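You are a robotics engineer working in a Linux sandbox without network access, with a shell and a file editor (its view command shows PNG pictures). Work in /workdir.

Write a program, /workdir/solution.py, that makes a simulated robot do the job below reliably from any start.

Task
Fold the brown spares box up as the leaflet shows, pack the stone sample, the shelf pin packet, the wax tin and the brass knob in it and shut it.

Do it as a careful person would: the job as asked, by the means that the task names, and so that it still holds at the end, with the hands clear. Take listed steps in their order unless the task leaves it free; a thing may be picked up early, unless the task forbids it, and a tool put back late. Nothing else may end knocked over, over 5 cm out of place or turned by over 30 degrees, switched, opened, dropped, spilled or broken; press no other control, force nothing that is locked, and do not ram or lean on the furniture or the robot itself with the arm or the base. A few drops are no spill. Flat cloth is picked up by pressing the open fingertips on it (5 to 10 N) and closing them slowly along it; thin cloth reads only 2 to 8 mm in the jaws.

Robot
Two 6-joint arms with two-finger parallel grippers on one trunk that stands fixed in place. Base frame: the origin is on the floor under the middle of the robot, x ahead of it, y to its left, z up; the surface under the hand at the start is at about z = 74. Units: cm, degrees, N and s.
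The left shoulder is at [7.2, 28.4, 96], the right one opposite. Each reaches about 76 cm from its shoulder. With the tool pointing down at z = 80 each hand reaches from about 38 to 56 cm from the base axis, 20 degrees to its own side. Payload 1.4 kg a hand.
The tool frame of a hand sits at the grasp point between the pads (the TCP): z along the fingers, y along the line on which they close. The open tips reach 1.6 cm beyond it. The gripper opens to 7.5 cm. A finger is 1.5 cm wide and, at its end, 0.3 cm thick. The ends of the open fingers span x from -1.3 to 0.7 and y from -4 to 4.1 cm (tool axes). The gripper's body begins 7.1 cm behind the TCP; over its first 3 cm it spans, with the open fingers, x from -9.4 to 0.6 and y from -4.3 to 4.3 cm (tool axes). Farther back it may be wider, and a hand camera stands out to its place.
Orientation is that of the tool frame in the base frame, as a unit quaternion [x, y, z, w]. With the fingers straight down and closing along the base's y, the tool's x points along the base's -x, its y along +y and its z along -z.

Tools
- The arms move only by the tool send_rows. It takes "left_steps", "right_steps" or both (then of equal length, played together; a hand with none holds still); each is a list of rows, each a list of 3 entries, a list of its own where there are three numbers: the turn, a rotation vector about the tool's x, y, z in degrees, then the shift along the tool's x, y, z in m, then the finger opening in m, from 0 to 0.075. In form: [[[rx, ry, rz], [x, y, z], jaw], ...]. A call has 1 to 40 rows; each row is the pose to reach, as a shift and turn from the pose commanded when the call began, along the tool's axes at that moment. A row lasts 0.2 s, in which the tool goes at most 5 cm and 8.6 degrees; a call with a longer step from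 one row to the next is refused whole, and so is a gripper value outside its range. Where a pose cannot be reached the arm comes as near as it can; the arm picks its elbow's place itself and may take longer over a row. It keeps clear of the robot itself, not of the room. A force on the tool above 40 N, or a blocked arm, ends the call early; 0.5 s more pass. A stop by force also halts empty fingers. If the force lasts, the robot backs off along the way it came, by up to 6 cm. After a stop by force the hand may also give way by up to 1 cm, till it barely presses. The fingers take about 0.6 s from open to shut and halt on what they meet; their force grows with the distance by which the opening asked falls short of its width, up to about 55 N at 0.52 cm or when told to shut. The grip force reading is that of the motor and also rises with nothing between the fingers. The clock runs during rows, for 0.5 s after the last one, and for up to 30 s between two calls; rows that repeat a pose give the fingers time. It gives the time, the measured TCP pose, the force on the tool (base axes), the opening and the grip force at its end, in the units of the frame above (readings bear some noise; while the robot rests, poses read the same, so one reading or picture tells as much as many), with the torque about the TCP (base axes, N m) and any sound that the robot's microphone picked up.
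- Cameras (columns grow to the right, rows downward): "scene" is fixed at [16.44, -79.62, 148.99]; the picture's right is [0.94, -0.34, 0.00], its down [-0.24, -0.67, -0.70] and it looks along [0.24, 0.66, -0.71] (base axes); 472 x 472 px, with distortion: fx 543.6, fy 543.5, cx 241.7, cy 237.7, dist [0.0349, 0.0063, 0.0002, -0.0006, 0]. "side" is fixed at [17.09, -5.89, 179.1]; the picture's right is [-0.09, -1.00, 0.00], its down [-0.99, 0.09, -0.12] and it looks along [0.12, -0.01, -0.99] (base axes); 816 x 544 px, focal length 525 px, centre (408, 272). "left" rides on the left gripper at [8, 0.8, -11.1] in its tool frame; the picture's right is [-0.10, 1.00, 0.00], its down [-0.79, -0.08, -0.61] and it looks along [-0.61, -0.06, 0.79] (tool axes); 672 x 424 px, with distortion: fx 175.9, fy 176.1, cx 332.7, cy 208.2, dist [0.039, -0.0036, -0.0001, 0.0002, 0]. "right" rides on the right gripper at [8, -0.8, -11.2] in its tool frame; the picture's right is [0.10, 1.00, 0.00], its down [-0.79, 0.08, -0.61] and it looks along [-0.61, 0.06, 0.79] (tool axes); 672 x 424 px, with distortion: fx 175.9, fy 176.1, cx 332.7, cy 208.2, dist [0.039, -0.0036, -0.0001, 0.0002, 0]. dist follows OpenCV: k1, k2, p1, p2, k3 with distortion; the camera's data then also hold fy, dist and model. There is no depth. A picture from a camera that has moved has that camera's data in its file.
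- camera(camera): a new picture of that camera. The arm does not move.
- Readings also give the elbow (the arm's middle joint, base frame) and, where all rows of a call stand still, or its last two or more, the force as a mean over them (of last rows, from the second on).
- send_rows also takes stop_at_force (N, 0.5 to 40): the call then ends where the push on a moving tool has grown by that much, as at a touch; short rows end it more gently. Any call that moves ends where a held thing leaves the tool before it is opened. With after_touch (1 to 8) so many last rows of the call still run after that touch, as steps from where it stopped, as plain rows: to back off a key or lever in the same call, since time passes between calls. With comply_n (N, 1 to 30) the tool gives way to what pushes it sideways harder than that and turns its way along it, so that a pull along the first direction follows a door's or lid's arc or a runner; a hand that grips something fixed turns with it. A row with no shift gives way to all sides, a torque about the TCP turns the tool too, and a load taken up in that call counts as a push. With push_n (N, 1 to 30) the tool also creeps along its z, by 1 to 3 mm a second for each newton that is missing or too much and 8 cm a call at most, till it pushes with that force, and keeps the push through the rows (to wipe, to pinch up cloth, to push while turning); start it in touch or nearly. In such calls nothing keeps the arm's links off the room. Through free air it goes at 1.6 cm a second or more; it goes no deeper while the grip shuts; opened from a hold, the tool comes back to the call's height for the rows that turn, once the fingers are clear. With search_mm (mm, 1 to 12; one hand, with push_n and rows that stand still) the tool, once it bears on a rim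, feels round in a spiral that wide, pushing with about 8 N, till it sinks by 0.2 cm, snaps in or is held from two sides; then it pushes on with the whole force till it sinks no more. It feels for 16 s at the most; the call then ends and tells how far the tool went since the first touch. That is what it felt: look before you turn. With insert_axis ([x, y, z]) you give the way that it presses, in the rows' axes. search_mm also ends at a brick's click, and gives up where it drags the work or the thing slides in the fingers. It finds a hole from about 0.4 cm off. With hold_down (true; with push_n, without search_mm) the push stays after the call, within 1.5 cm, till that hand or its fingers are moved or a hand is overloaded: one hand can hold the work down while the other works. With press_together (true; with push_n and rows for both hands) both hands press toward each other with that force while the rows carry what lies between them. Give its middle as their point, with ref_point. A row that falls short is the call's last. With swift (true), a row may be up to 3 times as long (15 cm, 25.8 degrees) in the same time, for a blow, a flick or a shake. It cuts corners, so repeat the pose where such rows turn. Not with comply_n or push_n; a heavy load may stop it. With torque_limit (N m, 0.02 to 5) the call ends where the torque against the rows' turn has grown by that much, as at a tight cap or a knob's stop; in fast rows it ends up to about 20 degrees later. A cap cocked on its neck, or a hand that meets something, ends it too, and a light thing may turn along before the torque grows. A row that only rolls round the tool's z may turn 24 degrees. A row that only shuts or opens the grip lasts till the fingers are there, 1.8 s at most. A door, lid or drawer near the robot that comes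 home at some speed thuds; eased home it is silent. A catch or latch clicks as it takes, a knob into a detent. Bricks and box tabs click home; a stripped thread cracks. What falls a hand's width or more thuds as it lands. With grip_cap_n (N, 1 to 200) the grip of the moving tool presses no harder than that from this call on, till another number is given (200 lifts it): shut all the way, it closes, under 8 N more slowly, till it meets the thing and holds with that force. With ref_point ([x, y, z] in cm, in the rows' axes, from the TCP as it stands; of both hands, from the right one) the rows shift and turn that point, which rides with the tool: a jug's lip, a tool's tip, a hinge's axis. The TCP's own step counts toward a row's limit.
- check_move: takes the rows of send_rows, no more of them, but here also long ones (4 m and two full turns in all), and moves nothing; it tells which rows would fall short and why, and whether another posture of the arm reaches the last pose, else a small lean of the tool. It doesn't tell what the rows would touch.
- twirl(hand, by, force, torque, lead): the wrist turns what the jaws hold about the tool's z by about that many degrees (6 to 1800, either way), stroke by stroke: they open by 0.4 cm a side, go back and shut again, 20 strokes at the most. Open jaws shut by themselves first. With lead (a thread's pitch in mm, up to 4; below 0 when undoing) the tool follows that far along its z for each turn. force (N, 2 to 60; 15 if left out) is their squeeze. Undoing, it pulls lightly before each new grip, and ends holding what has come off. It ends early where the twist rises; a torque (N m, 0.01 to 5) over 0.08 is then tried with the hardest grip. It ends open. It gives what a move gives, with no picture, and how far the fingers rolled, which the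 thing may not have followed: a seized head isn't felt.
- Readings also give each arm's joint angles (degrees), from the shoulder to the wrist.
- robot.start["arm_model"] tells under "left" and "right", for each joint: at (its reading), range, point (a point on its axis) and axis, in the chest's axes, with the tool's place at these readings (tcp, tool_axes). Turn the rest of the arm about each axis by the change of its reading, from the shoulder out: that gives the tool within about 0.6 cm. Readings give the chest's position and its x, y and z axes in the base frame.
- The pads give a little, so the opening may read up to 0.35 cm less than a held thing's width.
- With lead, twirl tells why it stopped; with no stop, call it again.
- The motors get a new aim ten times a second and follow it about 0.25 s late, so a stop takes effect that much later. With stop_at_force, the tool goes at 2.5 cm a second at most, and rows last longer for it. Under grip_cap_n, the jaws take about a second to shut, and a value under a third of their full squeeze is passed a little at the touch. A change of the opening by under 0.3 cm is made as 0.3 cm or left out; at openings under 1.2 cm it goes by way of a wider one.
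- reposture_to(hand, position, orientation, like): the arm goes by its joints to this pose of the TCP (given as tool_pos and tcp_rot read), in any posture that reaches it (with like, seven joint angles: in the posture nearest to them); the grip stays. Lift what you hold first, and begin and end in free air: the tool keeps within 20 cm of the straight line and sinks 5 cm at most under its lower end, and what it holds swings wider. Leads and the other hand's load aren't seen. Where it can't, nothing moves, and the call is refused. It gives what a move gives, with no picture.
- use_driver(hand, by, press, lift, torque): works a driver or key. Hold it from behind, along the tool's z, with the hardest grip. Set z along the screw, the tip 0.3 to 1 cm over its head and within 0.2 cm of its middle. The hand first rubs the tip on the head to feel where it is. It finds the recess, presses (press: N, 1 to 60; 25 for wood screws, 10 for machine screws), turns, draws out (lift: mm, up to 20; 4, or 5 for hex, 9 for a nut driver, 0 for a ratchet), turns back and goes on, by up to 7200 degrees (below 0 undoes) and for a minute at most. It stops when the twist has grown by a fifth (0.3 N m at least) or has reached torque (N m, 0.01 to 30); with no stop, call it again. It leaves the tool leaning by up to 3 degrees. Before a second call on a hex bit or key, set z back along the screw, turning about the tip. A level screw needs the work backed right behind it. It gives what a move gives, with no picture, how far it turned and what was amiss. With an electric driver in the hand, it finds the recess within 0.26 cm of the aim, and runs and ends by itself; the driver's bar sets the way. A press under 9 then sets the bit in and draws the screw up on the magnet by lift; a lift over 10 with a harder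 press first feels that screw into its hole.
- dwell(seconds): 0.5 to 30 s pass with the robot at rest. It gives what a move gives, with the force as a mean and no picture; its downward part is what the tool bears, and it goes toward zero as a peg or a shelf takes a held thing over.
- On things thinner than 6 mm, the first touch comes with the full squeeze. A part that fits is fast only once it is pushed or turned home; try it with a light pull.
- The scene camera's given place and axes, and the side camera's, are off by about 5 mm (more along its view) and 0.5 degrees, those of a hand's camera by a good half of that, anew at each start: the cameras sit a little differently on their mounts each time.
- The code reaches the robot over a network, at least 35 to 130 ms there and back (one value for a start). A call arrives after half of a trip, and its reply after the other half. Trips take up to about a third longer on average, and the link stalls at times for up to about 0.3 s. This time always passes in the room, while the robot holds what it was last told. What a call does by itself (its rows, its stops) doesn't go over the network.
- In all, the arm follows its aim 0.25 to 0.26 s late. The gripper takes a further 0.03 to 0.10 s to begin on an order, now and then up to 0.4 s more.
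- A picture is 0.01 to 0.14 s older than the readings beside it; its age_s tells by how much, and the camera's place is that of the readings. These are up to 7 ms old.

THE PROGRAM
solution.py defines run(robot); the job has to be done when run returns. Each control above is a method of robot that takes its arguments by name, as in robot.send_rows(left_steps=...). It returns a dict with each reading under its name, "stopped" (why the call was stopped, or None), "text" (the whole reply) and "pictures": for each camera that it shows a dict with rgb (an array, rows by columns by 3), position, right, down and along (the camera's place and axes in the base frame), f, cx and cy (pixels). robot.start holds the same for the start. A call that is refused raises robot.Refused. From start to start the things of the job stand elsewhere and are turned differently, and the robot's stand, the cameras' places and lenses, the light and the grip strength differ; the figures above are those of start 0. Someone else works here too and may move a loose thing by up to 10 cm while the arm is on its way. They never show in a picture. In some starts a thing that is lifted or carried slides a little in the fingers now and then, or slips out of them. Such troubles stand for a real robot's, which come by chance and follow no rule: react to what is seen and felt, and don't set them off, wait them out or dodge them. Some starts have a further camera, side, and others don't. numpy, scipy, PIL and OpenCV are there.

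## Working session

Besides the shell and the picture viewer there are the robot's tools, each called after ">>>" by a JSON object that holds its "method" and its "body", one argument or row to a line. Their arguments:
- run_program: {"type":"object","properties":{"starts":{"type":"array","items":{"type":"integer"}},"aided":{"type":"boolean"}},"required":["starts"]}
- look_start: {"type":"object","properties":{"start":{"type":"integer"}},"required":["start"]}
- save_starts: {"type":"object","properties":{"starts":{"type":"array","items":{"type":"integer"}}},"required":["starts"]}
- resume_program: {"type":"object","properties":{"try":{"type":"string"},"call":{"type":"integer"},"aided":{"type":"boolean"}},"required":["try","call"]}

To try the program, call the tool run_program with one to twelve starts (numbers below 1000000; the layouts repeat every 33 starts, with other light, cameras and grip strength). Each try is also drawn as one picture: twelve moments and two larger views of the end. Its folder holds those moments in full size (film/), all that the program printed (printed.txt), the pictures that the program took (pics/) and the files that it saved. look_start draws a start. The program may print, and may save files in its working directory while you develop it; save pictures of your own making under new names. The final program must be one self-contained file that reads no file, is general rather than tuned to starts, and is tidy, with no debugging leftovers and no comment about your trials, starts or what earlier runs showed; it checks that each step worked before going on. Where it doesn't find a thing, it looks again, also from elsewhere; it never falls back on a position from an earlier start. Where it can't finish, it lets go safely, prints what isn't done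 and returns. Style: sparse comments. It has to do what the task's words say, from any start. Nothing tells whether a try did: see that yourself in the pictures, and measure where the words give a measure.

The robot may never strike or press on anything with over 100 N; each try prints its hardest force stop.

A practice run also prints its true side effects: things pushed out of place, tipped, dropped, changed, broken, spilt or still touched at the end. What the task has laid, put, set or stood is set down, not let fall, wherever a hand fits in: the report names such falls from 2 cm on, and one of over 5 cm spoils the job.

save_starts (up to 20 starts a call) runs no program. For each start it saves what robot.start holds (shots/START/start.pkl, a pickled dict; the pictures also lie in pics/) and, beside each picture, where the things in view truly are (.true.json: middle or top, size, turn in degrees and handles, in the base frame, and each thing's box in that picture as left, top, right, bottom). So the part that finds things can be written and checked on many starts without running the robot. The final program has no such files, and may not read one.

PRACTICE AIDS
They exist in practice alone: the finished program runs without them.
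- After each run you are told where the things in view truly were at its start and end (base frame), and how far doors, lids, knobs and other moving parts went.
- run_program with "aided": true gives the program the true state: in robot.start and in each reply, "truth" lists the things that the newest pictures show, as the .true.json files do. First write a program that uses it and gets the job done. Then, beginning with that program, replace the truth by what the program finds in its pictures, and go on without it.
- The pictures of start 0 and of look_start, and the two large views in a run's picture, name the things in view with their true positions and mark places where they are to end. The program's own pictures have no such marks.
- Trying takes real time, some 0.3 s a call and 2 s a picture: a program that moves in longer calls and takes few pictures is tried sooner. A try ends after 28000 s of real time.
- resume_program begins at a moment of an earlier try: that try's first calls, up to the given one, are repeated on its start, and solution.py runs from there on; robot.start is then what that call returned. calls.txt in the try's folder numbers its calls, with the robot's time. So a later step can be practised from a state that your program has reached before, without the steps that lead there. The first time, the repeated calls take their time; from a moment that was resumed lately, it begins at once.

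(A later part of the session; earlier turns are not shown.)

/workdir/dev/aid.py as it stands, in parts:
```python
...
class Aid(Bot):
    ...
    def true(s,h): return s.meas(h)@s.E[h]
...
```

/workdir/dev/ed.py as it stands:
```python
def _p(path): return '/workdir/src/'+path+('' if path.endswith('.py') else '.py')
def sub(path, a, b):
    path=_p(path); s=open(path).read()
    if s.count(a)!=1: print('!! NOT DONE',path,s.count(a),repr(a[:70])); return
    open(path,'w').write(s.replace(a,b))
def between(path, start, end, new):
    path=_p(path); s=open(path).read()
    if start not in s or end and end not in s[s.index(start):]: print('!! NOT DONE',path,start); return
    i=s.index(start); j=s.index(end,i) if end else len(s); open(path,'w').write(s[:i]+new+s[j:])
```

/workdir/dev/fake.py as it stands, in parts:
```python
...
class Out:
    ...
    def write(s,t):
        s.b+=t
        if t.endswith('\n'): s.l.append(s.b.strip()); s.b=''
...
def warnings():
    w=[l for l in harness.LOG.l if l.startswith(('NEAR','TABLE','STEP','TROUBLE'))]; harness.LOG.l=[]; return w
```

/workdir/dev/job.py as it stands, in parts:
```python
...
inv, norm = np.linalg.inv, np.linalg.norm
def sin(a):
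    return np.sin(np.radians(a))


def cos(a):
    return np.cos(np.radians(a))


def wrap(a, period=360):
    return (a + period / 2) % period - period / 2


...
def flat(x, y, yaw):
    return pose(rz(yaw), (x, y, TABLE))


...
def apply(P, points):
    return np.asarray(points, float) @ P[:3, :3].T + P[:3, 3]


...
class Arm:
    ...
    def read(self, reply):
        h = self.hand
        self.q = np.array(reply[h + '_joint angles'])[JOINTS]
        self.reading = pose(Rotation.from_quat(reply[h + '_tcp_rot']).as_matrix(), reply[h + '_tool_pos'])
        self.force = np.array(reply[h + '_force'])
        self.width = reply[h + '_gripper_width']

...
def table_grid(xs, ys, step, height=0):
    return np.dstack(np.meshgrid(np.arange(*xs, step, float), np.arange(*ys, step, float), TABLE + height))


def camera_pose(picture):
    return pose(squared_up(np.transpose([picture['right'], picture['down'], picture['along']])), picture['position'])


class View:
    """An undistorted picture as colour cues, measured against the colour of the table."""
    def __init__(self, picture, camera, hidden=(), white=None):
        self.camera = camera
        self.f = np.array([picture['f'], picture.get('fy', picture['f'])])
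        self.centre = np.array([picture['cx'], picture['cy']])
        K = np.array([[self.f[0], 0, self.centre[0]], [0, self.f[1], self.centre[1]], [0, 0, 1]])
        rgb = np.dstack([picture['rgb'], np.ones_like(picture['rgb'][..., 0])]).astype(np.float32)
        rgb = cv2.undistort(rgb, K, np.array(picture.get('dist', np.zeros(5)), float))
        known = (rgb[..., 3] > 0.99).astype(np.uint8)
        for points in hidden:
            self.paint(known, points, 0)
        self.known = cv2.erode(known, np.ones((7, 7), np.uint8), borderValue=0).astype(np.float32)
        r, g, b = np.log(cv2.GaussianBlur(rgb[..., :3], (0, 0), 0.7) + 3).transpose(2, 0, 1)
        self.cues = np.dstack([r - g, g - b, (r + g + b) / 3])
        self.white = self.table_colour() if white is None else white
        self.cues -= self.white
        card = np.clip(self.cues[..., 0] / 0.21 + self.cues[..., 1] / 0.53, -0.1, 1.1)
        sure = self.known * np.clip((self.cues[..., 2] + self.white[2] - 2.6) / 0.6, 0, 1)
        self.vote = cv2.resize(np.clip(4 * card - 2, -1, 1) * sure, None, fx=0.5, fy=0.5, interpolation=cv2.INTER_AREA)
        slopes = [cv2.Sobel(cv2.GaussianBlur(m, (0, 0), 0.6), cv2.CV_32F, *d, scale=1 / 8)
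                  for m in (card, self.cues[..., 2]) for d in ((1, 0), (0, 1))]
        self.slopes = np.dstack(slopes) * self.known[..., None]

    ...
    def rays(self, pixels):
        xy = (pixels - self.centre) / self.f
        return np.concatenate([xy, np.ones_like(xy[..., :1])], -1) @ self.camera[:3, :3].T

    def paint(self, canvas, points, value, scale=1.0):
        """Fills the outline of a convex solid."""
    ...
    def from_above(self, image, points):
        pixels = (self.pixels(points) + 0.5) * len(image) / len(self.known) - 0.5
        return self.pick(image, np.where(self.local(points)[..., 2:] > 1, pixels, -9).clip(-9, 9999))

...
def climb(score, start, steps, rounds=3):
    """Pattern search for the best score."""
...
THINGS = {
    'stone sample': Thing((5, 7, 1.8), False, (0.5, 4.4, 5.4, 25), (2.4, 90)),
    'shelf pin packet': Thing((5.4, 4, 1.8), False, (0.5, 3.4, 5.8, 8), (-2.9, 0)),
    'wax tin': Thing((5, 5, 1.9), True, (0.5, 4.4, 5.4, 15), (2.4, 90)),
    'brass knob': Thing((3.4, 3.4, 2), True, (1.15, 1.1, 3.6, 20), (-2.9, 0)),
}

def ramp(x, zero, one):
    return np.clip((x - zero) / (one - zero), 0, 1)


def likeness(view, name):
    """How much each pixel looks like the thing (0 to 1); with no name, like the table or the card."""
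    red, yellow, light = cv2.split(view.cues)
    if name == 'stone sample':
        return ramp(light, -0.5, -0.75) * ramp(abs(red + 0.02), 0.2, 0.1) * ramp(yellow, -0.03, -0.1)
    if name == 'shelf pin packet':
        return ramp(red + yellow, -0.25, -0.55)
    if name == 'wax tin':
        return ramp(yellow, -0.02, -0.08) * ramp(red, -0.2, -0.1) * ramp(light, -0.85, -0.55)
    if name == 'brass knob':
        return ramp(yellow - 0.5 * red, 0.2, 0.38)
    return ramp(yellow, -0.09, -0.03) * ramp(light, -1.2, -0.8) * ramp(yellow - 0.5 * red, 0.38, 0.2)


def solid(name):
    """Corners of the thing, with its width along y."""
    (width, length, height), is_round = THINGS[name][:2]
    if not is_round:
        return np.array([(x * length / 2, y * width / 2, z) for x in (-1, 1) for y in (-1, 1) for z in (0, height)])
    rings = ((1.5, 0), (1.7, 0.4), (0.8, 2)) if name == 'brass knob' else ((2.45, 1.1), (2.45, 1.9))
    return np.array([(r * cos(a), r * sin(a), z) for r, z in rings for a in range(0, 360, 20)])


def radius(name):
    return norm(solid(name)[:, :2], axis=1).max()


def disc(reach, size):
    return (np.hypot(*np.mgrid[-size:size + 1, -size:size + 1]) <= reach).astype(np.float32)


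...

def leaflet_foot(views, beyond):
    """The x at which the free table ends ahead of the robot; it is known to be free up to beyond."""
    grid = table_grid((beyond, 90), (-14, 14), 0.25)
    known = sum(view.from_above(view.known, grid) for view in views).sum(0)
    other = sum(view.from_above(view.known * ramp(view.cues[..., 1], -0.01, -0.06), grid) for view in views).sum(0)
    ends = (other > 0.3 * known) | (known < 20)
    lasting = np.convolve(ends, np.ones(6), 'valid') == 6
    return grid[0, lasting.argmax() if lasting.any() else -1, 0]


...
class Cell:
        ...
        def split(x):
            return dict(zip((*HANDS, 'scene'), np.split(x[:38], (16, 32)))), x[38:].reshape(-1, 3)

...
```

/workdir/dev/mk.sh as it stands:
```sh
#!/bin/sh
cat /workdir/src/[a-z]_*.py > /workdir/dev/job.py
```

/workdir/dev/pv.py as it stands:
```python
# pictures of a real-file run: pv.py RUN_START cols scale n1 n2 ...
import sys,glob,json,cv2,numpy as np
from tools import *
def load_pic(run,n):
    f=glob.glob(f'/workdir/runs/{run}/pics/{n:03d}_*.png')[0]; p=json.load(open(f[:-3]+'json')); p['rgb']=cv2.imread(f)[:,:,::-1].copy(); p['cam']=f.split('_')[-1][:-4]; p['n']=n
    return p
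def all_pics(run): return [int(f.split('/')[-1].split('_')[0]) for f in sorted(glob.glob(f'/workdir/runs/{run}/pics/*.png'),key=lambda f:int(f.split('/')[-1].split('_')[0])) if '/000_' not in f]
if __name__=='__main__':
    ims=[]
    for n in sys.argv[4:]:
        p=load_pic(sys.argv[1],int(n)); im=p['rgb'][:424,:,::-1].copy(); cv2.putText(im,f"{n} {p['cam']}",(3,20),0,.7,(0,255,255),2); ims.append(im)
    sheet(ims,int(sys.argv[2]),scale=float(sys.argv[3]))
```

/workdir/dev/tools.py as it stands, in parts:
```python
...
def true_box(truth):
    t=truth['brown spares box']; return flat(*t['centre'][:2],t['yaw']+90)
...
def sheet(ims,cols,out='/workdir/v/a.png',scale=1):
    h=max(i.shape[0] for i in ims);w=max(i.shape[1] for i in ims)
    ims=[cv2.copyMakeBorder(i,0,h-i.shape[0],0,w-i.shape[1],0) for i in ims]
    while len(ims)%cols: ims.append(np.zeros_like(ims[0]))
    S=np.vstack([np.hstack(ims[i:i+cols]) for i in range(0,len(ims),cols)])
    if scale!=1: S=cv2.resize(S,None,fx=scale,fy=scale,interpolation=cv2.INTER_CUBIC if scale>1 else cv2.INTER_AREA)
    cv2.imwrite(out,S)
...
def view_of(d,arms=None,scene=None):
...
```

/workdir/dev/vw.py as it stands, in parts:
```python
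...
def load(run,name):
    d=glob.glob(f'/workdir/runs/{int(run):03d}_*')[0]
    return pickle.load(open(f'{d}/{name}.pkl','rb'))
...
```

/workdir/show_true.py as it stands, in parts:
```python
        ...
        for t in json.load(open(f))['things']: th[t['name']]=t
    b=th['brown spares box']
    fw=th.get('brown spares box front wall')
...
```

```bash
cd /workdir/dev; cat > ds.py <<'X'
# start pictures of saved starts with the truth
from tools import *
import json,os
def starts(): return sorted(int(s) for s in os.listdir('/workdir/shots'))
def pic(s,cam):
    b=f'/workdir/shots/{s}/pics/000_{cam}'; p=json.load(open(b+'.json')); p['rgb']=cv2.imread(b+'.png')[:,:,::-1].copy()
    return p,{t['name']:t for t in json.load(open(b+'.true.json'))['things']}
def crop(p,t,size=56,k=1.0):
    l,u,r,d=t['box']; c=((l+r)/2,(u+d)/2); h=max(r-l,d-u)*k
    M=np.array([[size/2/h,0,size/2-c[0]*size/2/h],[0,size/2/h,size/2-c[1]*size/2/h]])
    return cv2.warpAffine(p['rgb'][:,:,::-1],M,(size,size),flags=cv2.INTER_CUBIC)
X
python3 - <<'X'
from ds import *
ims=[]; clip=[]
for s in starts():
    p,T=pic(s,'right')
    if 'wax tin' in T and 'box' in T['wax tin']:
        im=crop(p,T['wax tin'],80,.9); ring=np.r_[im[:6].reshape(-1,3),im[-6:].reshape(-1,3)]; ims.append((np.median(ring),im)); cv2.putText(im,str(s),(1,9),0,.33,(0,0,255),1)
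ims.sort(key=lambda a:a[0]); print(len(ims),[int(a[0]) for a in ims]); sheet([a[1] for a in ims],15)
X
```

```text
85 [39, 62, 81, 95, 97, 98, 101, 104, 109, 109, 111, 115, 118, 122, 123, 123, 134, 134, 139, 141, 143, 143, 144, 145, 146, 147, 148, 152, 153, 154, 154, 155, 156, 157, 158, 159, 159, 159, 159, 159, 162, 162, 162, 163, 163, 164, 164, 165, 166, 167, 168, 169, 169, 171, 172, 172, 174, 176, 176, 178, 179, 179, 179, 181, 181, 182, 184, 184, 185, 186, 186, 193, 195, 197, 197, 197, 201, 205, 208, 210, 211, 218, 224, 226, 235]
```

View /workdir/v/a.png

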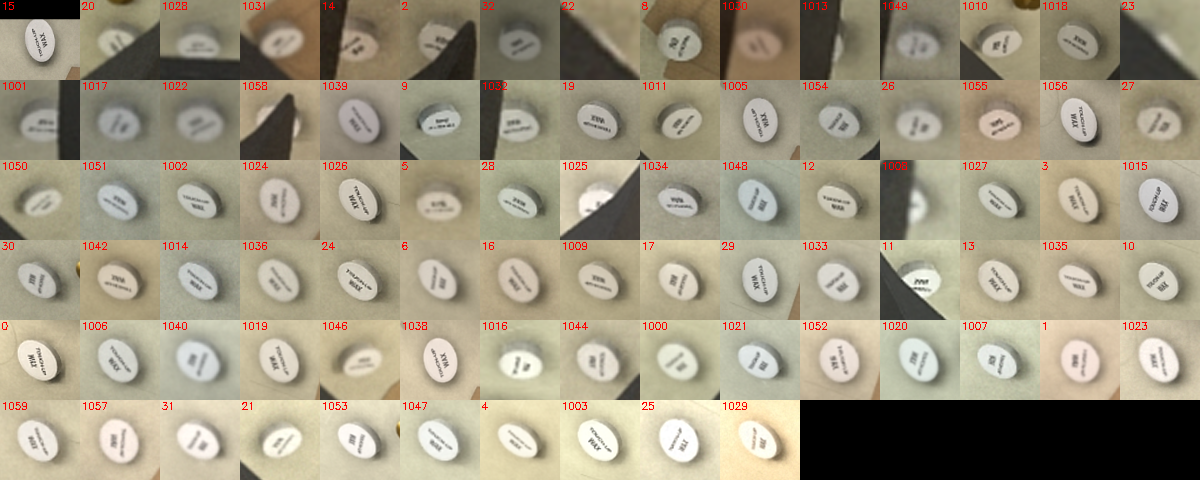

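```bash
cd /workdir/dev; python3 - <<'X'
from pv import *
out=[]
for n in all_pics('079_start85')[:150]:
    p=load_pic('079_start85',n)
    if p['cam']=='right': out.append(f"{n}:{(p['rgb'].min(2)>250).mean():.2f}/{np.median(p['rgb'][330:400,300:360]):.0f}")
print(*out)
ims=[]
for n,c,h in ((420,(337,157),45),(424,(237,163),30)):
    p=load_pic('079_start85',n); im=p['rgb'][c[1]-h:c[1]+h,c[0]-h:c[0]+h,::-1]
    ims.append(cv2.resize(im,(300,300),interpolation=cv2.INTER_CUBIC)); ims.append(cv2.resize(((im.astype(float)-195).clip(0)*4.25).astype(np.uint8),(300,300),interpolation=cv2.INTER_CUBIC))
    print(p['rgb'][c[1],c[0]-h:c[0]+h:3].T)
sheet(ims,4)
X
```

```text
6:0.13/90 9:0.06/65 13:0.18/83 16:0.19/77 21:0.16/91 25:0.04/63 29:0.10/78 33:0.11/71 38:0.21/90 40:0.38/100 51:0.15/85 89:0.11/70 92:0.13/85 96:0.15/91 99:0.06/64 103:0.12/67 106:0.02/73 110:0.26/95 130:0.15/67 133:0.07/57 150:0.09/64 154:0.12/59 165:0.07/63 168:0.07/58 196:0.09/64 199:0.08/58 226:0.16/68 230:0.26/63 242:0.12/65 245:0.01/54 265:0.10/64 269:0.14/60 297:0.14/66 301:0.02/56 316:0.10/61 319:0.09/57 327:0.03/52 329:0.08/58 358:0.09/57 360:0.10/61 382:0.10/60 385:0.08/60 420:0.35/95 424:0.21/92 428:0.26/86 432:0.16/91 436:0.24/86 440:0.08/85 444:0.31/91 448:0.25/95 452:0.37/94 456:0.27/96 460:0.31/90 464:0.11/87 468:0.26/88 472:0.16/90 476:0.21/82 486:0.11/61 489:0.08/59 493:0.08/85 497:0.16/68 501:0.33/93
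[[254 255 253 255 255 255 254 255 255 254 255 255 255 255 255 222 255 247 252 255 255 254 255 255 255 255 255 255 254 253]
 [255 255 253 255 255 255 254 255 255 253 255 255 254 254 255 222 255 244 252 253 255 255 255 255 255 255 255 255 255 255]
 [255 255 253 255 254 248 240 225 237 254 255 255 255 251 252 215 245 233 252 255 254 253 229 214 230 242 255 254 253 254]]
[[255 255 254 255 255 255 255 251 255 254 239 244 255 255 255 224 254 254 254 255]
 [255 255 253 255 255 255 255 251 255 253 235 242 255 255 255 214 249 255 254 255]
 [254 255 253 254 247 238 248 249 255 252 226 234 254 255 243 181 205 223 239 252]]
```

View /workdir/v/a.png

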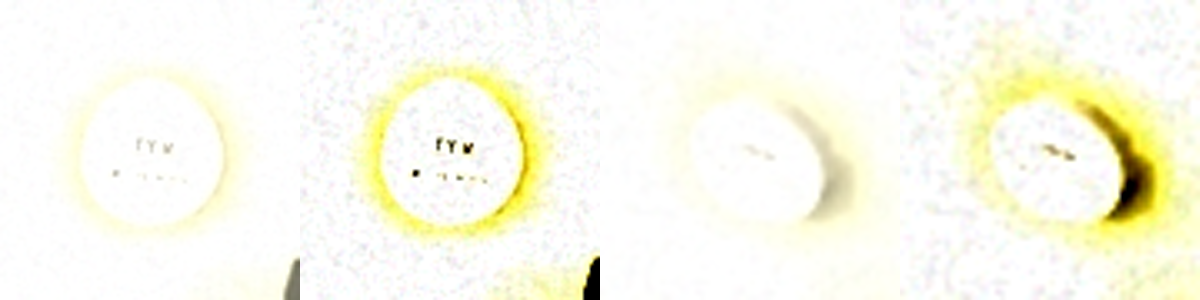

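```bash
cd /workdir/dev; cat > t40.py <<'X'
# cue statistics of the things: core chroma, core-minus-ring light
from bench import *
import ds
def stats(v,W,name):
    h=THINGS[name].size[2]*(.5 if 'knob' in name else 1)
    def ring(r,z): return apply(W,[(r*cos(a),r*sin(a),z) for a in range(0,360,15)])[None]
    core=np.concatenate([ring(r,h) for r in ((.5,1) if 'knob' in name else (.8,1.4,1.8))],1); out=ring(radius(name)+1.5,h)
    kc,ko=(v.from_above(v.known,p)[0]>.9 for p in (core,out))
    if kc.mean()<.7 or ko.mean()<.4: return None
    c=np.median(v.from_above(v.cues,core)[0][kc],0); o=np.median(v.from_above(v.cues,out)[0][ko],0)
    return np.r_[c,c-o]
def one(f):
    d=pickle.load(open(f,'rb')); T=d['truth']; out=[]
    if 'brown spares box' not in T: return out
    v=view_of(d)
    for n in THINGS:
        t=T.get(n)
        if not t or t['tilt']>8 or t['centre'][2]>75.6 or d['cam']!='scene' and norm(v.camera[:2,3]-t['centre'][:2])>25: continue
        vis=visible(v,d,n,t)
        if vis<.75: continue
        W=truth_pose(t); inbox=bool(d['angles']) and (abs(apply(inv(true_box(T)),W[:3,3])[:2])<(6.5,9.5)).all()
        if inbox: W=d['box']@inv(true_box(T))@W
        s=stats(v,W,n)
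        if s is not None: out.append((n,('box' if inbox else 'table')+('S' if d['cam']=='scene' else 'H'),f,s))
    return out
def start(s):
    out=[]
    for cam in 'scene','left','right':
        p,T=ds.pic(s,cam); v=View(p,camera_pose(p))
        for n in THINGS:
            t=T.get(n)
            if not t or 'box' not in t: continue
            l,u,r,b=t['box']
            if min(l,u)<5 or r>v.known.shape[1]-5 or b>v.known.shape[0]-5 or cam!='scene' and b>170 and 170<(l+r)/2<500: continue
            raw=np.array([[[(l+r)/2,(u+b)/2]]]); K=np.array([[v.f[0],0,v.centre[0]],[0,v.f[1],v.centre[1]],[0,0,1]])
            px=cv2.undistortPoints(raw,K,np.array(p.get('dist',np.zeros(5)),float),P=K)[0,0]; ray=v.rays(px); q=v.camera[:3,3]+ray*(74.9-v.camera[2,3])/ray[2]
            st=stats(v,flat(*q[:2],0),n)
            if st is not None: out.append((n,'start'+('S' if cam=='scene' else 'H'),s,st))
    return out
if __name__=='__main__':
    I=index(); print(collections.Counter(w for f,w,c in I).most_common(12), len({f.split('/')[-2].split('_')[1] for f,w,c in I}))
    with mp.Pool(2) as p: R=sum(p.map(one,[f for f,w,c in I if w not in('survey',)],20),[])+sum(p.map(start,ds.starts()),[])
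    pickle.dump(R,open('t40.pkl','wb'))
    G=collections.defaultdict(list)
    for r in R: G[r[:2]].append(r[3])
    print('percentiles 2/50/98 of red yellow light | d_red d_yellow d_light')
    for k,s in sorted(G.items()): print(f'{k[0].split()[-1]:7s}{k[1]:7s}{len(s):5d}',*['/'.join(f'{x:.2f}'.replace('0.','.') for x in c) for c in np.percentile(s,(2,50,98),axis=0).T],sep='  ')
X
time timeout 570 python3 t40.py 2>&1 | cut -c1-260
```

```text
[('fold_till', 1925), ('look_at_lid', 565), ('close_look', 442), ('pick', 389), ('survey', 340), ('check_lid', 288), ('lay_out', 132), ('spot_near', 129), ('pack', 108), ('tuck_flap', 70), ('park', 68), ('search', 66)] 34
percentiles 2/50/98 of red yellow light | d_red d_yellow d_light
knob   boxH     192  .18/.24/.27  .19/.78/.97  -1.53/-1.00/-.22  -.01/.06/.10  -.01/.60/.81  -.85/-.51/.12
knob   boxS      67  .15/.29/.33  .20/.90/1.09  -1.47/-1.27/-.34  -.02/.12/.16  -.01/.74/.92  -.79/-.45/.45
knob   startH    95  .20/.24/.27  .72/.85/.98  -1.34/-1.07/-.38  .20/.24/.27  .72/.85/.96  -1.21/-1.04/-.39
knob   startS    87  .09/.23/.28  .24/.80/.99  -1.30/-.97/-.19  .09/.22/.28  .24/.79/.96  -1.20/-.88/-.03
knob   tableH   527  .01/.23/.27  .02/.83/1.00  -1.61/-1.11/-.08  .01/.23/.27  .01/.82/.99  -1.56/-1.04/-.10
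knob   tableS   294  .12/.21/.26  .28/.75/.92  -1.23/-.88/-.11  .12/.21/.26  .27/.75/.92  -1.15/-.79/-.19
packet boxH     158  -.72/-.52/.19  -.68/-.61/.21  -.87/-.63/-.31  -.86/-.67/.00  -.83/-.76/-.00  -.16/.25/.96
packet boxS      94  -.51/-.32/.19  -.60/-.47/.24  -1.26/-.67/-.32  -.62/-.49/.02  -.73/-.62/.05  -.43/.17/.81
packet startH    75  -.55/-.45/-.12  -.62/-.56/-.24  -1.04/-.48/-.36  -.55/-.45/-.12  -.61/-.56/-.24  -.93/-.48/-.30
packet startS    90  -.61/-.46/-.08  -.64/-.57/-.25  -.88/-.56/.01  -.61/-.46/-.08  -.64/-.58/-.24  -.61/-.48/.20
packet tableH   457  -.75/-.55/-.31  -.71/-.62/-.47  -1.11/-.64/-.24  -.75/-.55/-.30  -.71/-.62/-.45  -.88/-.58/-.30
packet tableS   396  -.62/-.49/-.13  -.66/-.58/-.33  -.76/-.54/.01  -.62/-.49/-.13  -.67/-.58/-.32  -.66/-.48/.06
sample boxH     160  -.04/-.03/.04  -.17/-.15/-.09  -1.73/-1.28/-1.07  -.20/-.18/-.13  -.32/-.30/-.24  -.93/-.58/-.35
sample boxS      68  -.02/-.00/.18  -.15/-.11/.21  -1.31/-1.25/-.45  -.20/-.17/.01  -.37/-.28/.01  -.53/-.43/.44
sample startH    97  -.05/-.03/-.01  -.18/-.16/-.13  -1.30/-1.13/-.90  -.05/-.03/-.01  -.18/-.15/-.13  -1.25/-1.14/-.93
sample startS    92  -.05/-.03/-.01  -.17/-.15/-.10  -1.40/-1.13/-.28  -.05/-.03/-.00  -.17/-.15/-.02  -1.24/-1.12/.19
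sample tableH   294  -.06/-.04/-.02  -.19/-.17/-.15  -1.63/-1.25/-.73  -.06/-.04/-.02  -.19/-.17/-.14  -1.44/-1.20/-.96
sample tableS   384  -.05/-.03/-.02  -.17/-.16/-.12  -1.33/-1.19/-.26  -.05/-.03/-.01  -.17/-.16/-.12  -1.24/-1.14/-.13
tin    boxH     154  -.02/-.01/-.01  -.12/-.11/-.10  -.23/.07/.23  -.19/-.18/-.17  -.29/-.27/-.25  .61/.71/1.01
tin    boxS      39  -.02/-.01/-.00  -.12/-.10/-.10  .02/.07/.23  -.19/-.18/-.17  -.30/-.27/-.25  .71/.99/1.16
tin    startH    91  -.04/-.02/-.01  -.15/-.11/-.10  .02/.21/.48  -.04/-.02/-.01  -.15/-.11/-.10  .10/.18/.24
tin    startS    85  -.03/-.02/-.00  -.14/-.11/-.04  -1.39/.15/.42  -.05/-.02/.00  -.15/-.11/-.01  -.18/.23/.61
tin    tableH   433  -.05/-.01/-.01  -.14/-.11/-.10  -.20/.12/.32  -.06/-.02/-.01  -.14/-.11/-.10  .04/.21/.32
tin    tableS   283  -.02/-.02/-.01  -.14/-.12/-.10  .05/.19/.48  -.02/-.02/-.01  -.13/-.12/-.09  .08/.24/.42
real	1m0.167s
user	1m28.301s
sys	0m27.725s
```

```bash
cd /workdir/dev
cat > /tmp/e3.py <<'X'
from ed import *
sub('c_vision','''        r, g, b = np.log(cv2.GaussianBlur(rgb[..., :3], (0, 0), 0.7) + 3).transpose(2, 0, 1)
        self.cues = np.dstack([r - g, g - b, (r + g + b) / 3])
''','''        rgb = cv2.GaussianBlur(rgb[..., :3], (0, 0), 0.7)
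        r, g, b = np.log(rgb + 3).transpose(2, 0, 1)
        self.cues, self.blue = np.dstack([r - g, g - b, (r + g + b) / 3]), b
        self.glare = ramp(rgb[..., 1], 238, 250)
''')
sub('c_vision','''def ramp(x, zero, one):
    return np.clip((x - zero) / (one - zero), 0, 1)


''','')
sub('a_geometry','''def wrap(a, period=360):''','''def ramp(x, zero, one):
    return np.clip((x - zero) / (one - zero), 0, 1)


def wrap(a, period=360):''')
between('c_vision','def likeness(view, name):','def solid(name):','''def likeness(view, name=None):
    """How much each pixel has the thing's colour (0 to 1); with no name, that of the table or the card."""
    red, yellow, light = cv2.split(view.cues)
    grey = ramp(abs(red + 0.02), 0.2, 0.1) * ramp(yellow, -0.03, -0.1)
    if name == 'stone sample':
        ground = likeness(view)
        around = cv2.blur(ground * light, (101, 101)) / (cv2.blur(ground, (101, 101)) + 1e-4)
        like = grey * ramp(light - around, -0.15, -0.3)
    elif name == 'shelf pin packet':
        like = ramp(red + yellow, -0.25, -0.5)
    elif name == 'wax tin':
        like = np.maximum(grey, view.glare)
    elif name == 'brass knob':
        like = ramp(yellow - 0.5 * red, 0.2, 0.38)
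    else:
        like = np.maximum(ramp(yellow, -0.09, -0.03) * ramp(yellow - 0.5 * red, 0.38, 0.2), view.glare)
    return like * view.known


''')
between('c_vision','def disc(reach, size):','def leaflet_foot(','''def band(inner, outer, step):
    """A kernel that takes the mean over a ring, and the ring's outward directions."""
    y, x = step * np.mgrid[-16:17, -16:17].astype(np.float32)
    r = np.hypot(x, y)
    kernel = np.float32((inner <= r) & (r <= outer))
    return kernel / kernel.sum(), x / (r + 1e-6), y / (r + 1e-6)


def nearness(view, points):
    return np.minimum(1, 40 / norm(points - view.camera[:3, 3], axis=-1)) ** 2


def patch_score(views, name, grid, step):
    """How well a patch of the thing's colour, with table or card round it, is seen at each point."""
    sums = sum(np.float32(nearness(view, grid))[..., None]
               * view.from_above(np.dstack([likeness(view, name), likeness(view), view.known]), grid) for view in views)
    rings = (0, min(THINGS[name].size[:2]) / 2 - 0.3), (radius(name) + 1, radius(name) + 2.5)
    inside, around = (cv2.filter2D(sums, -1, band(*ring, step)[0]) for ring in rings)
    return inside[..., 0] / (inside[..., 2] + 0.04) * ramp(around[..., 1] / (around[..., 2] + 0.02), 0.3, 0.8)


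def rim_score(views, name, grid, step):
    """How well the rim of a bright round lid is seen about each point; this holds in shade and in glare."""
    ring, dx, dy = band(radius(name) - 0.2, radius(name) + 0.2, step)
    total, weights = 0, 0.04
    for view in views:
        blue, like, known = cv2.split(view.from_above(np.dstack([view.blue, likeness(view, name), view.known]), grid))
        gx, gy = (cv2.Sobel(blue, cv2.CV_32F, *d, scale=1 / 8 / step) for d in ((1, 0), (0, 1)))
        scale = known / (np.hypot(gx, gy) + 0.03)
        inward = -cv2.filter2D(gx * scale, -1, ring * dx) - cv2.filter2D(gy * scale, -1, ring * dy)
        core = band(0, radius(name) - 0.5, step)[0]
        colour = cv2.filter2D(like, -1, core) / (cv2.filter2D(known, -1, core) + 0.02)
        seen = cv2.filter2D(known, -1, ring)
        score = ramp(inward / (seen + 0.1), 0.3, 0.85) * ramp(colour, 0.4, 0.8)
        weight = nearness(view, grid) * ramp(seen, 0.4, 0.8)
        total += weight * (0.3 * score + 0.7 * cv2.dilate(score, np.ones((7, 7), np.uint8)))
        weights += weight
    return total / weights


def fit_shape(views, name, spot):
    """The pose near the spot in which the thing best covers its colour, or None if it covers too little."""
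    corners, maps = solid(name), [likeness(view, name) for view in views]
    votes = [2 * like - view.known for view, like in zip(views, maps)]

    def cover(x, images):
        total = 0
        for view, image in zip(views, images):
            canvas = np.zeros(image.shape, np.uint8)
            view.paint(canvas, apply(flat(*x), corners), 1)
            total += cv2.mean(image, canvas)[0] * cv2.countNonZero(canvas) * nearness(view, spot)
        return total
    turns = [0] if THINGS[name].round else range(0, 180, 15)
    x = max(((*spot[:2], yaw) for yaw in turns), key=lambda x: cover(x, votes))
    x = climb(lambda x: cover(x, votes), x, (0.5, 0.5, 8), 4)[0]
    return flat(*x) if cover(x, maps) > 0.5 * max(cover(x, [view.known for view in views]), 40) else None


def find_thing(views, name, xs=(19, 76), ys=(-56, 56), doubts=()):
    """The thing's pose on the table, or None. Places where it was sought in vain count for less."""
    by_rim = name == 'wax tin'
    step, height = (0.25, THINGS[name].size[2]) if by_rim else (0.5, 1.1)
    grid = table_grid((xs[0] - 16 * step, xs[1] + 16 * step), (ys[0] - 16 * step, ys[1] + 16 * step), step, height)
    score = (rim_score if by_rim else patch_score)(views, name, grid, step)[16:-16, 16:-16].ravel()
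    spots = grid[16:-16, 16:-16].reshape(-1, 3)
    score[score < 0.3] = 0
    for where in doubts:
        score[norm(spots - where[:3, 3], axis=1) < 5] /= 2
    for _ in range(3):
        if not score.any():
            break
        spot = spots[score.argmax()]
        found = flat(*spot[:2], 0) if by_rim else fit_shape(views, name, spot)
        if found is not None:
            return found
        score[norm(spots - spot, axis=1) < 5] = 0
    return None


def table_map(views, grid):
    """The share of the views in which each point looks like bare table or card."""
    sums = sum(view.from_above(np.dstack([likeness(view), view.known]), grid) for view in views)
    return sums[..., 0] / (sums[..., 1] + 0.1)


''')
X
PYTHONPATH=. python3 /tmp/e3.py; ./mk.sh
python3 - <<'X'
import re
s=open('bench.py').read()
s=s.replace("if w=='spot_near']","if w in('spot_near','pick','pack','park','put_in')]+[(f,g,names) for f,w,c in I if w in('look_at_lid','search') and c!='scene'][::2]")
s=s.replace("import os,copy","import warnings; warnings.simplefilter('ignore')\nimport os,copy")
open('bench.py','w').write(s)
X
time M=4 timeout 570 python3 bench.py near 1,1.5,0.6 2>&1 | cut -c1-230
```

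```text
== gain 1.0
knob box n 33 none 0 off 0 sd [0.14 0.11 0.  ]
knob table n 203 none 0 off 7 sd [0.64 0.37 0.  ] 061s4/p032:2.1,0.8,0 061s4/p034:2.4,0.9,0 061s4/p042:1.9,0.7,0 063s37/p032:2.1,0.9,0
packet box n 129 none 0 off 72 sd [0.16 0.36 2.7 ] 060s19/p361:-0.2,0.2,-66 062s20/p334:-0.1,0.0,62 070s51/p441:-0.6,-0.2,90 063s61/p378:-0.2,-0.6,90
packet table n 211 none 0 off 7 sd [0.46 0.4  1.28] 061s10/p047:-0.6,0.0,-56 061s24/p373:-1.4,0.2,-58 063s59/p045:0.6,1.1,-89 063s64/p032:-0.5,0.1,68
sample box n 113 none 0 off 15 sd [0.38 0.52 2.91] 060s19/p391:1.6,-0.3,61 061s8/p422:2.6,0.5,80 062s0/p514:3.1,0.2,74 063s55/p385:1.9,0.6,83
sample table n 187 none 4 off 4 sd [0.48 0.42 1.8 ] 061s0/p019:- 062s0/p019:- 063s58/p045:0.9,-2.2,-1 063s58/p055:1.9,-0.8,-6
tin box n 67 none 0 off 0 sd [0.18 0.17 0.  ]
tin table n 167 none 0 off 5 sd [0.68 0.41 0.  ] 061s4/p042:1.8,0.5,0 063s37/p042:1.8,0.5,0 063s60/p055:-1.5,-1.0,0 063s60/p372:-1.5,-1.0,0
== gain 1.5
knob box n 33 none 0 off 1 sd [0.17 0.12 0.  ] 077s76/p390:-3.0,0.4,0
knob table n 203 none 1 off 9 sd [0.64 0.36 0.  ] 061s4/p032:2.2,0.8,0 061s4/p042:2.1,0.7,0 063s37/p034:2.4,0.9,0 063s37/p376:1.8,0.7,0
packet box n 129 none 0 off 66 sd [0.18 0.34 2.65] 060s19/p391:-0.5,0.0,88 062s20/p364:-0.5,0.1,85 071s59/p487:-0.4,-0.1,90 063s61/p378:-0.2,-0.6,90
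packet table n 211 none 4 off 13 sd [0.46 0.41 1.34] 061s10/p047:-0.6,0.0,-56 061s8/p367:0.1,-0.6,-82 063s61/p303:- 077s71/p023:-
sample box n 113 none 0 off 18 sd [0.4  0.52 2.99] 060s19/p391:1.6,-0.3,61 061s9/p409:3.6,1.2,-32 062s21/p377:2.1,0.9,89 063s61/p414:1.5,0.9,88
sample table n 187 none 4 off 4 sd [0.49 0.42 1.63] 061s0/p019:- 062s0/p019:- 063s58/p045:1.1,-2.3,-1 063s58/p055:2.1,-0.6,-1
tin box n 67 none 0 off 0 sd [0.18 0.16 0.  ]
tin table n 167 none 3 off 3 sd [0.7  0.42 0.  ] 061s4/p042:2.0,0.5,0 063s37/p042:2.0,0.5,0 063s60/p372:-1.5,-1.0,0 077s69/p019:-
== gain 0.6
knob box n 33 none 0 off 0 sd [0.13 0.11 0.  ]
knob table n 203 none 0 off 8 sd [0.65 0.36 0.  ] 061s4/p032:2.1,0.8,0 061s4/p042:1.9,0.7,0 063s37/p034:2.4,0.9,0 063s37/p378:1.8,0.7,0
packet box n 129 none 0 off 70 sd [0.15 0.35 2.76] 060s19/p391:-0.5,0.5,-88 062s21/p347:-0.5,0.0,-67 070s51/p441:-0.5,-0.2,-79 063s61/p355:-0.5,-0.3,-88
packet table n 211 none 0 off 8 sd [0.46 0.4  1.33] 061s10/p047:-0.6,0.0,-56 061s8/p367:0.0,-0.5,-78 063s64/p032:-0.5,0.1,68 077s71/p023:-0.1,0.0,-59
sample box n 113 none 0 off 16 sd [0.36 0.51 3.09] 060s19/p391:1.6,-0.1,60 061s9/p409:3.5,-0.2,62 063s37/p388:2.1,0.8,85 063s63/p388:1.6,0.3,70
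sample table n 187 none 4 off 4 sd [0.48 0.4  1.7 ] 061s0/p019:- 062s0/p019:- 063s58/p045:1.1,-2.3,-1 063s58/p055:2.0,-0.6,-3
tin box n 67 none 0 off 0 sd [0.18 0.17 0.  ]
tin table n 167 none 0 off 5 sd [0.68 0.41 0.  ] 061s4/p042:1.8,0.5,0 063s37/p042:1.8,0.5,0 063s60/p055:-1.5,-1.0,0 063s60/p372:-1.5,-1.0,0
real	2m49.751s
user	4m56.144s
sys	0m35.712s
```

```bash
cd /workdir; ls; ls dev src; wc -l src/*.py solution.py
```

```text
B.sh
L.sh
S.sh
T.sh
dev
last.sh
pics
runs
shots
show_true.py
solution.py
src
start0
v
dev:
__pycache__
aid.py
arm.py
base.py
bench.idx
bench.py
cam.py
cams.pkl
dry.py
dry2.py
ds.py
e1.py
e2.py
e3.py
ed.py
exp.py
exp_lid.py
fake.py
flatfit.py
harness.py
job.py
job_061.py
job_062.py
job_063.py
job_076.py
job_079.py
kin.py
map2.pkl
mk.sh
model.py
o1.txt
o2.txt
pv.py
src_062
src_063
src_076
src_079
steps.py
t1.py
t10.py
t11.py
t12.py
t13.py
t14.py
t15.py
t16.py
t17.py
t18.py
t19.py
t2.py
t20.py
t21.py
t22.py
t23.py
t24.py
t25.py
t26.py
t27.py
t28.py
t29.py
t3.py
t30.py
t31.py
t32.py
t33.py
t4.py
t40.pkl
t40.py
t5.py
t6.py
t7.py
t8.py
t9.py
tools.py
truths.py
vw.py

src:
a_geometry.py
b_arm.py
c_vision.py
d_cell.py
e_things.py
f_blank.py
g_walls.py
h_lid.py
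z_run.py
   215 src/a_geometry.py
   139 src/b_arm.py
   405 src/c_vision.py
   257 src/d_cell.py
   210 src/e_things.py
   137 src/f_blank.py
   331 src/g_walls.py
   360 src/h_lid.py
    78 src/z_run.py
  2082 solution.py
  4214 total
```

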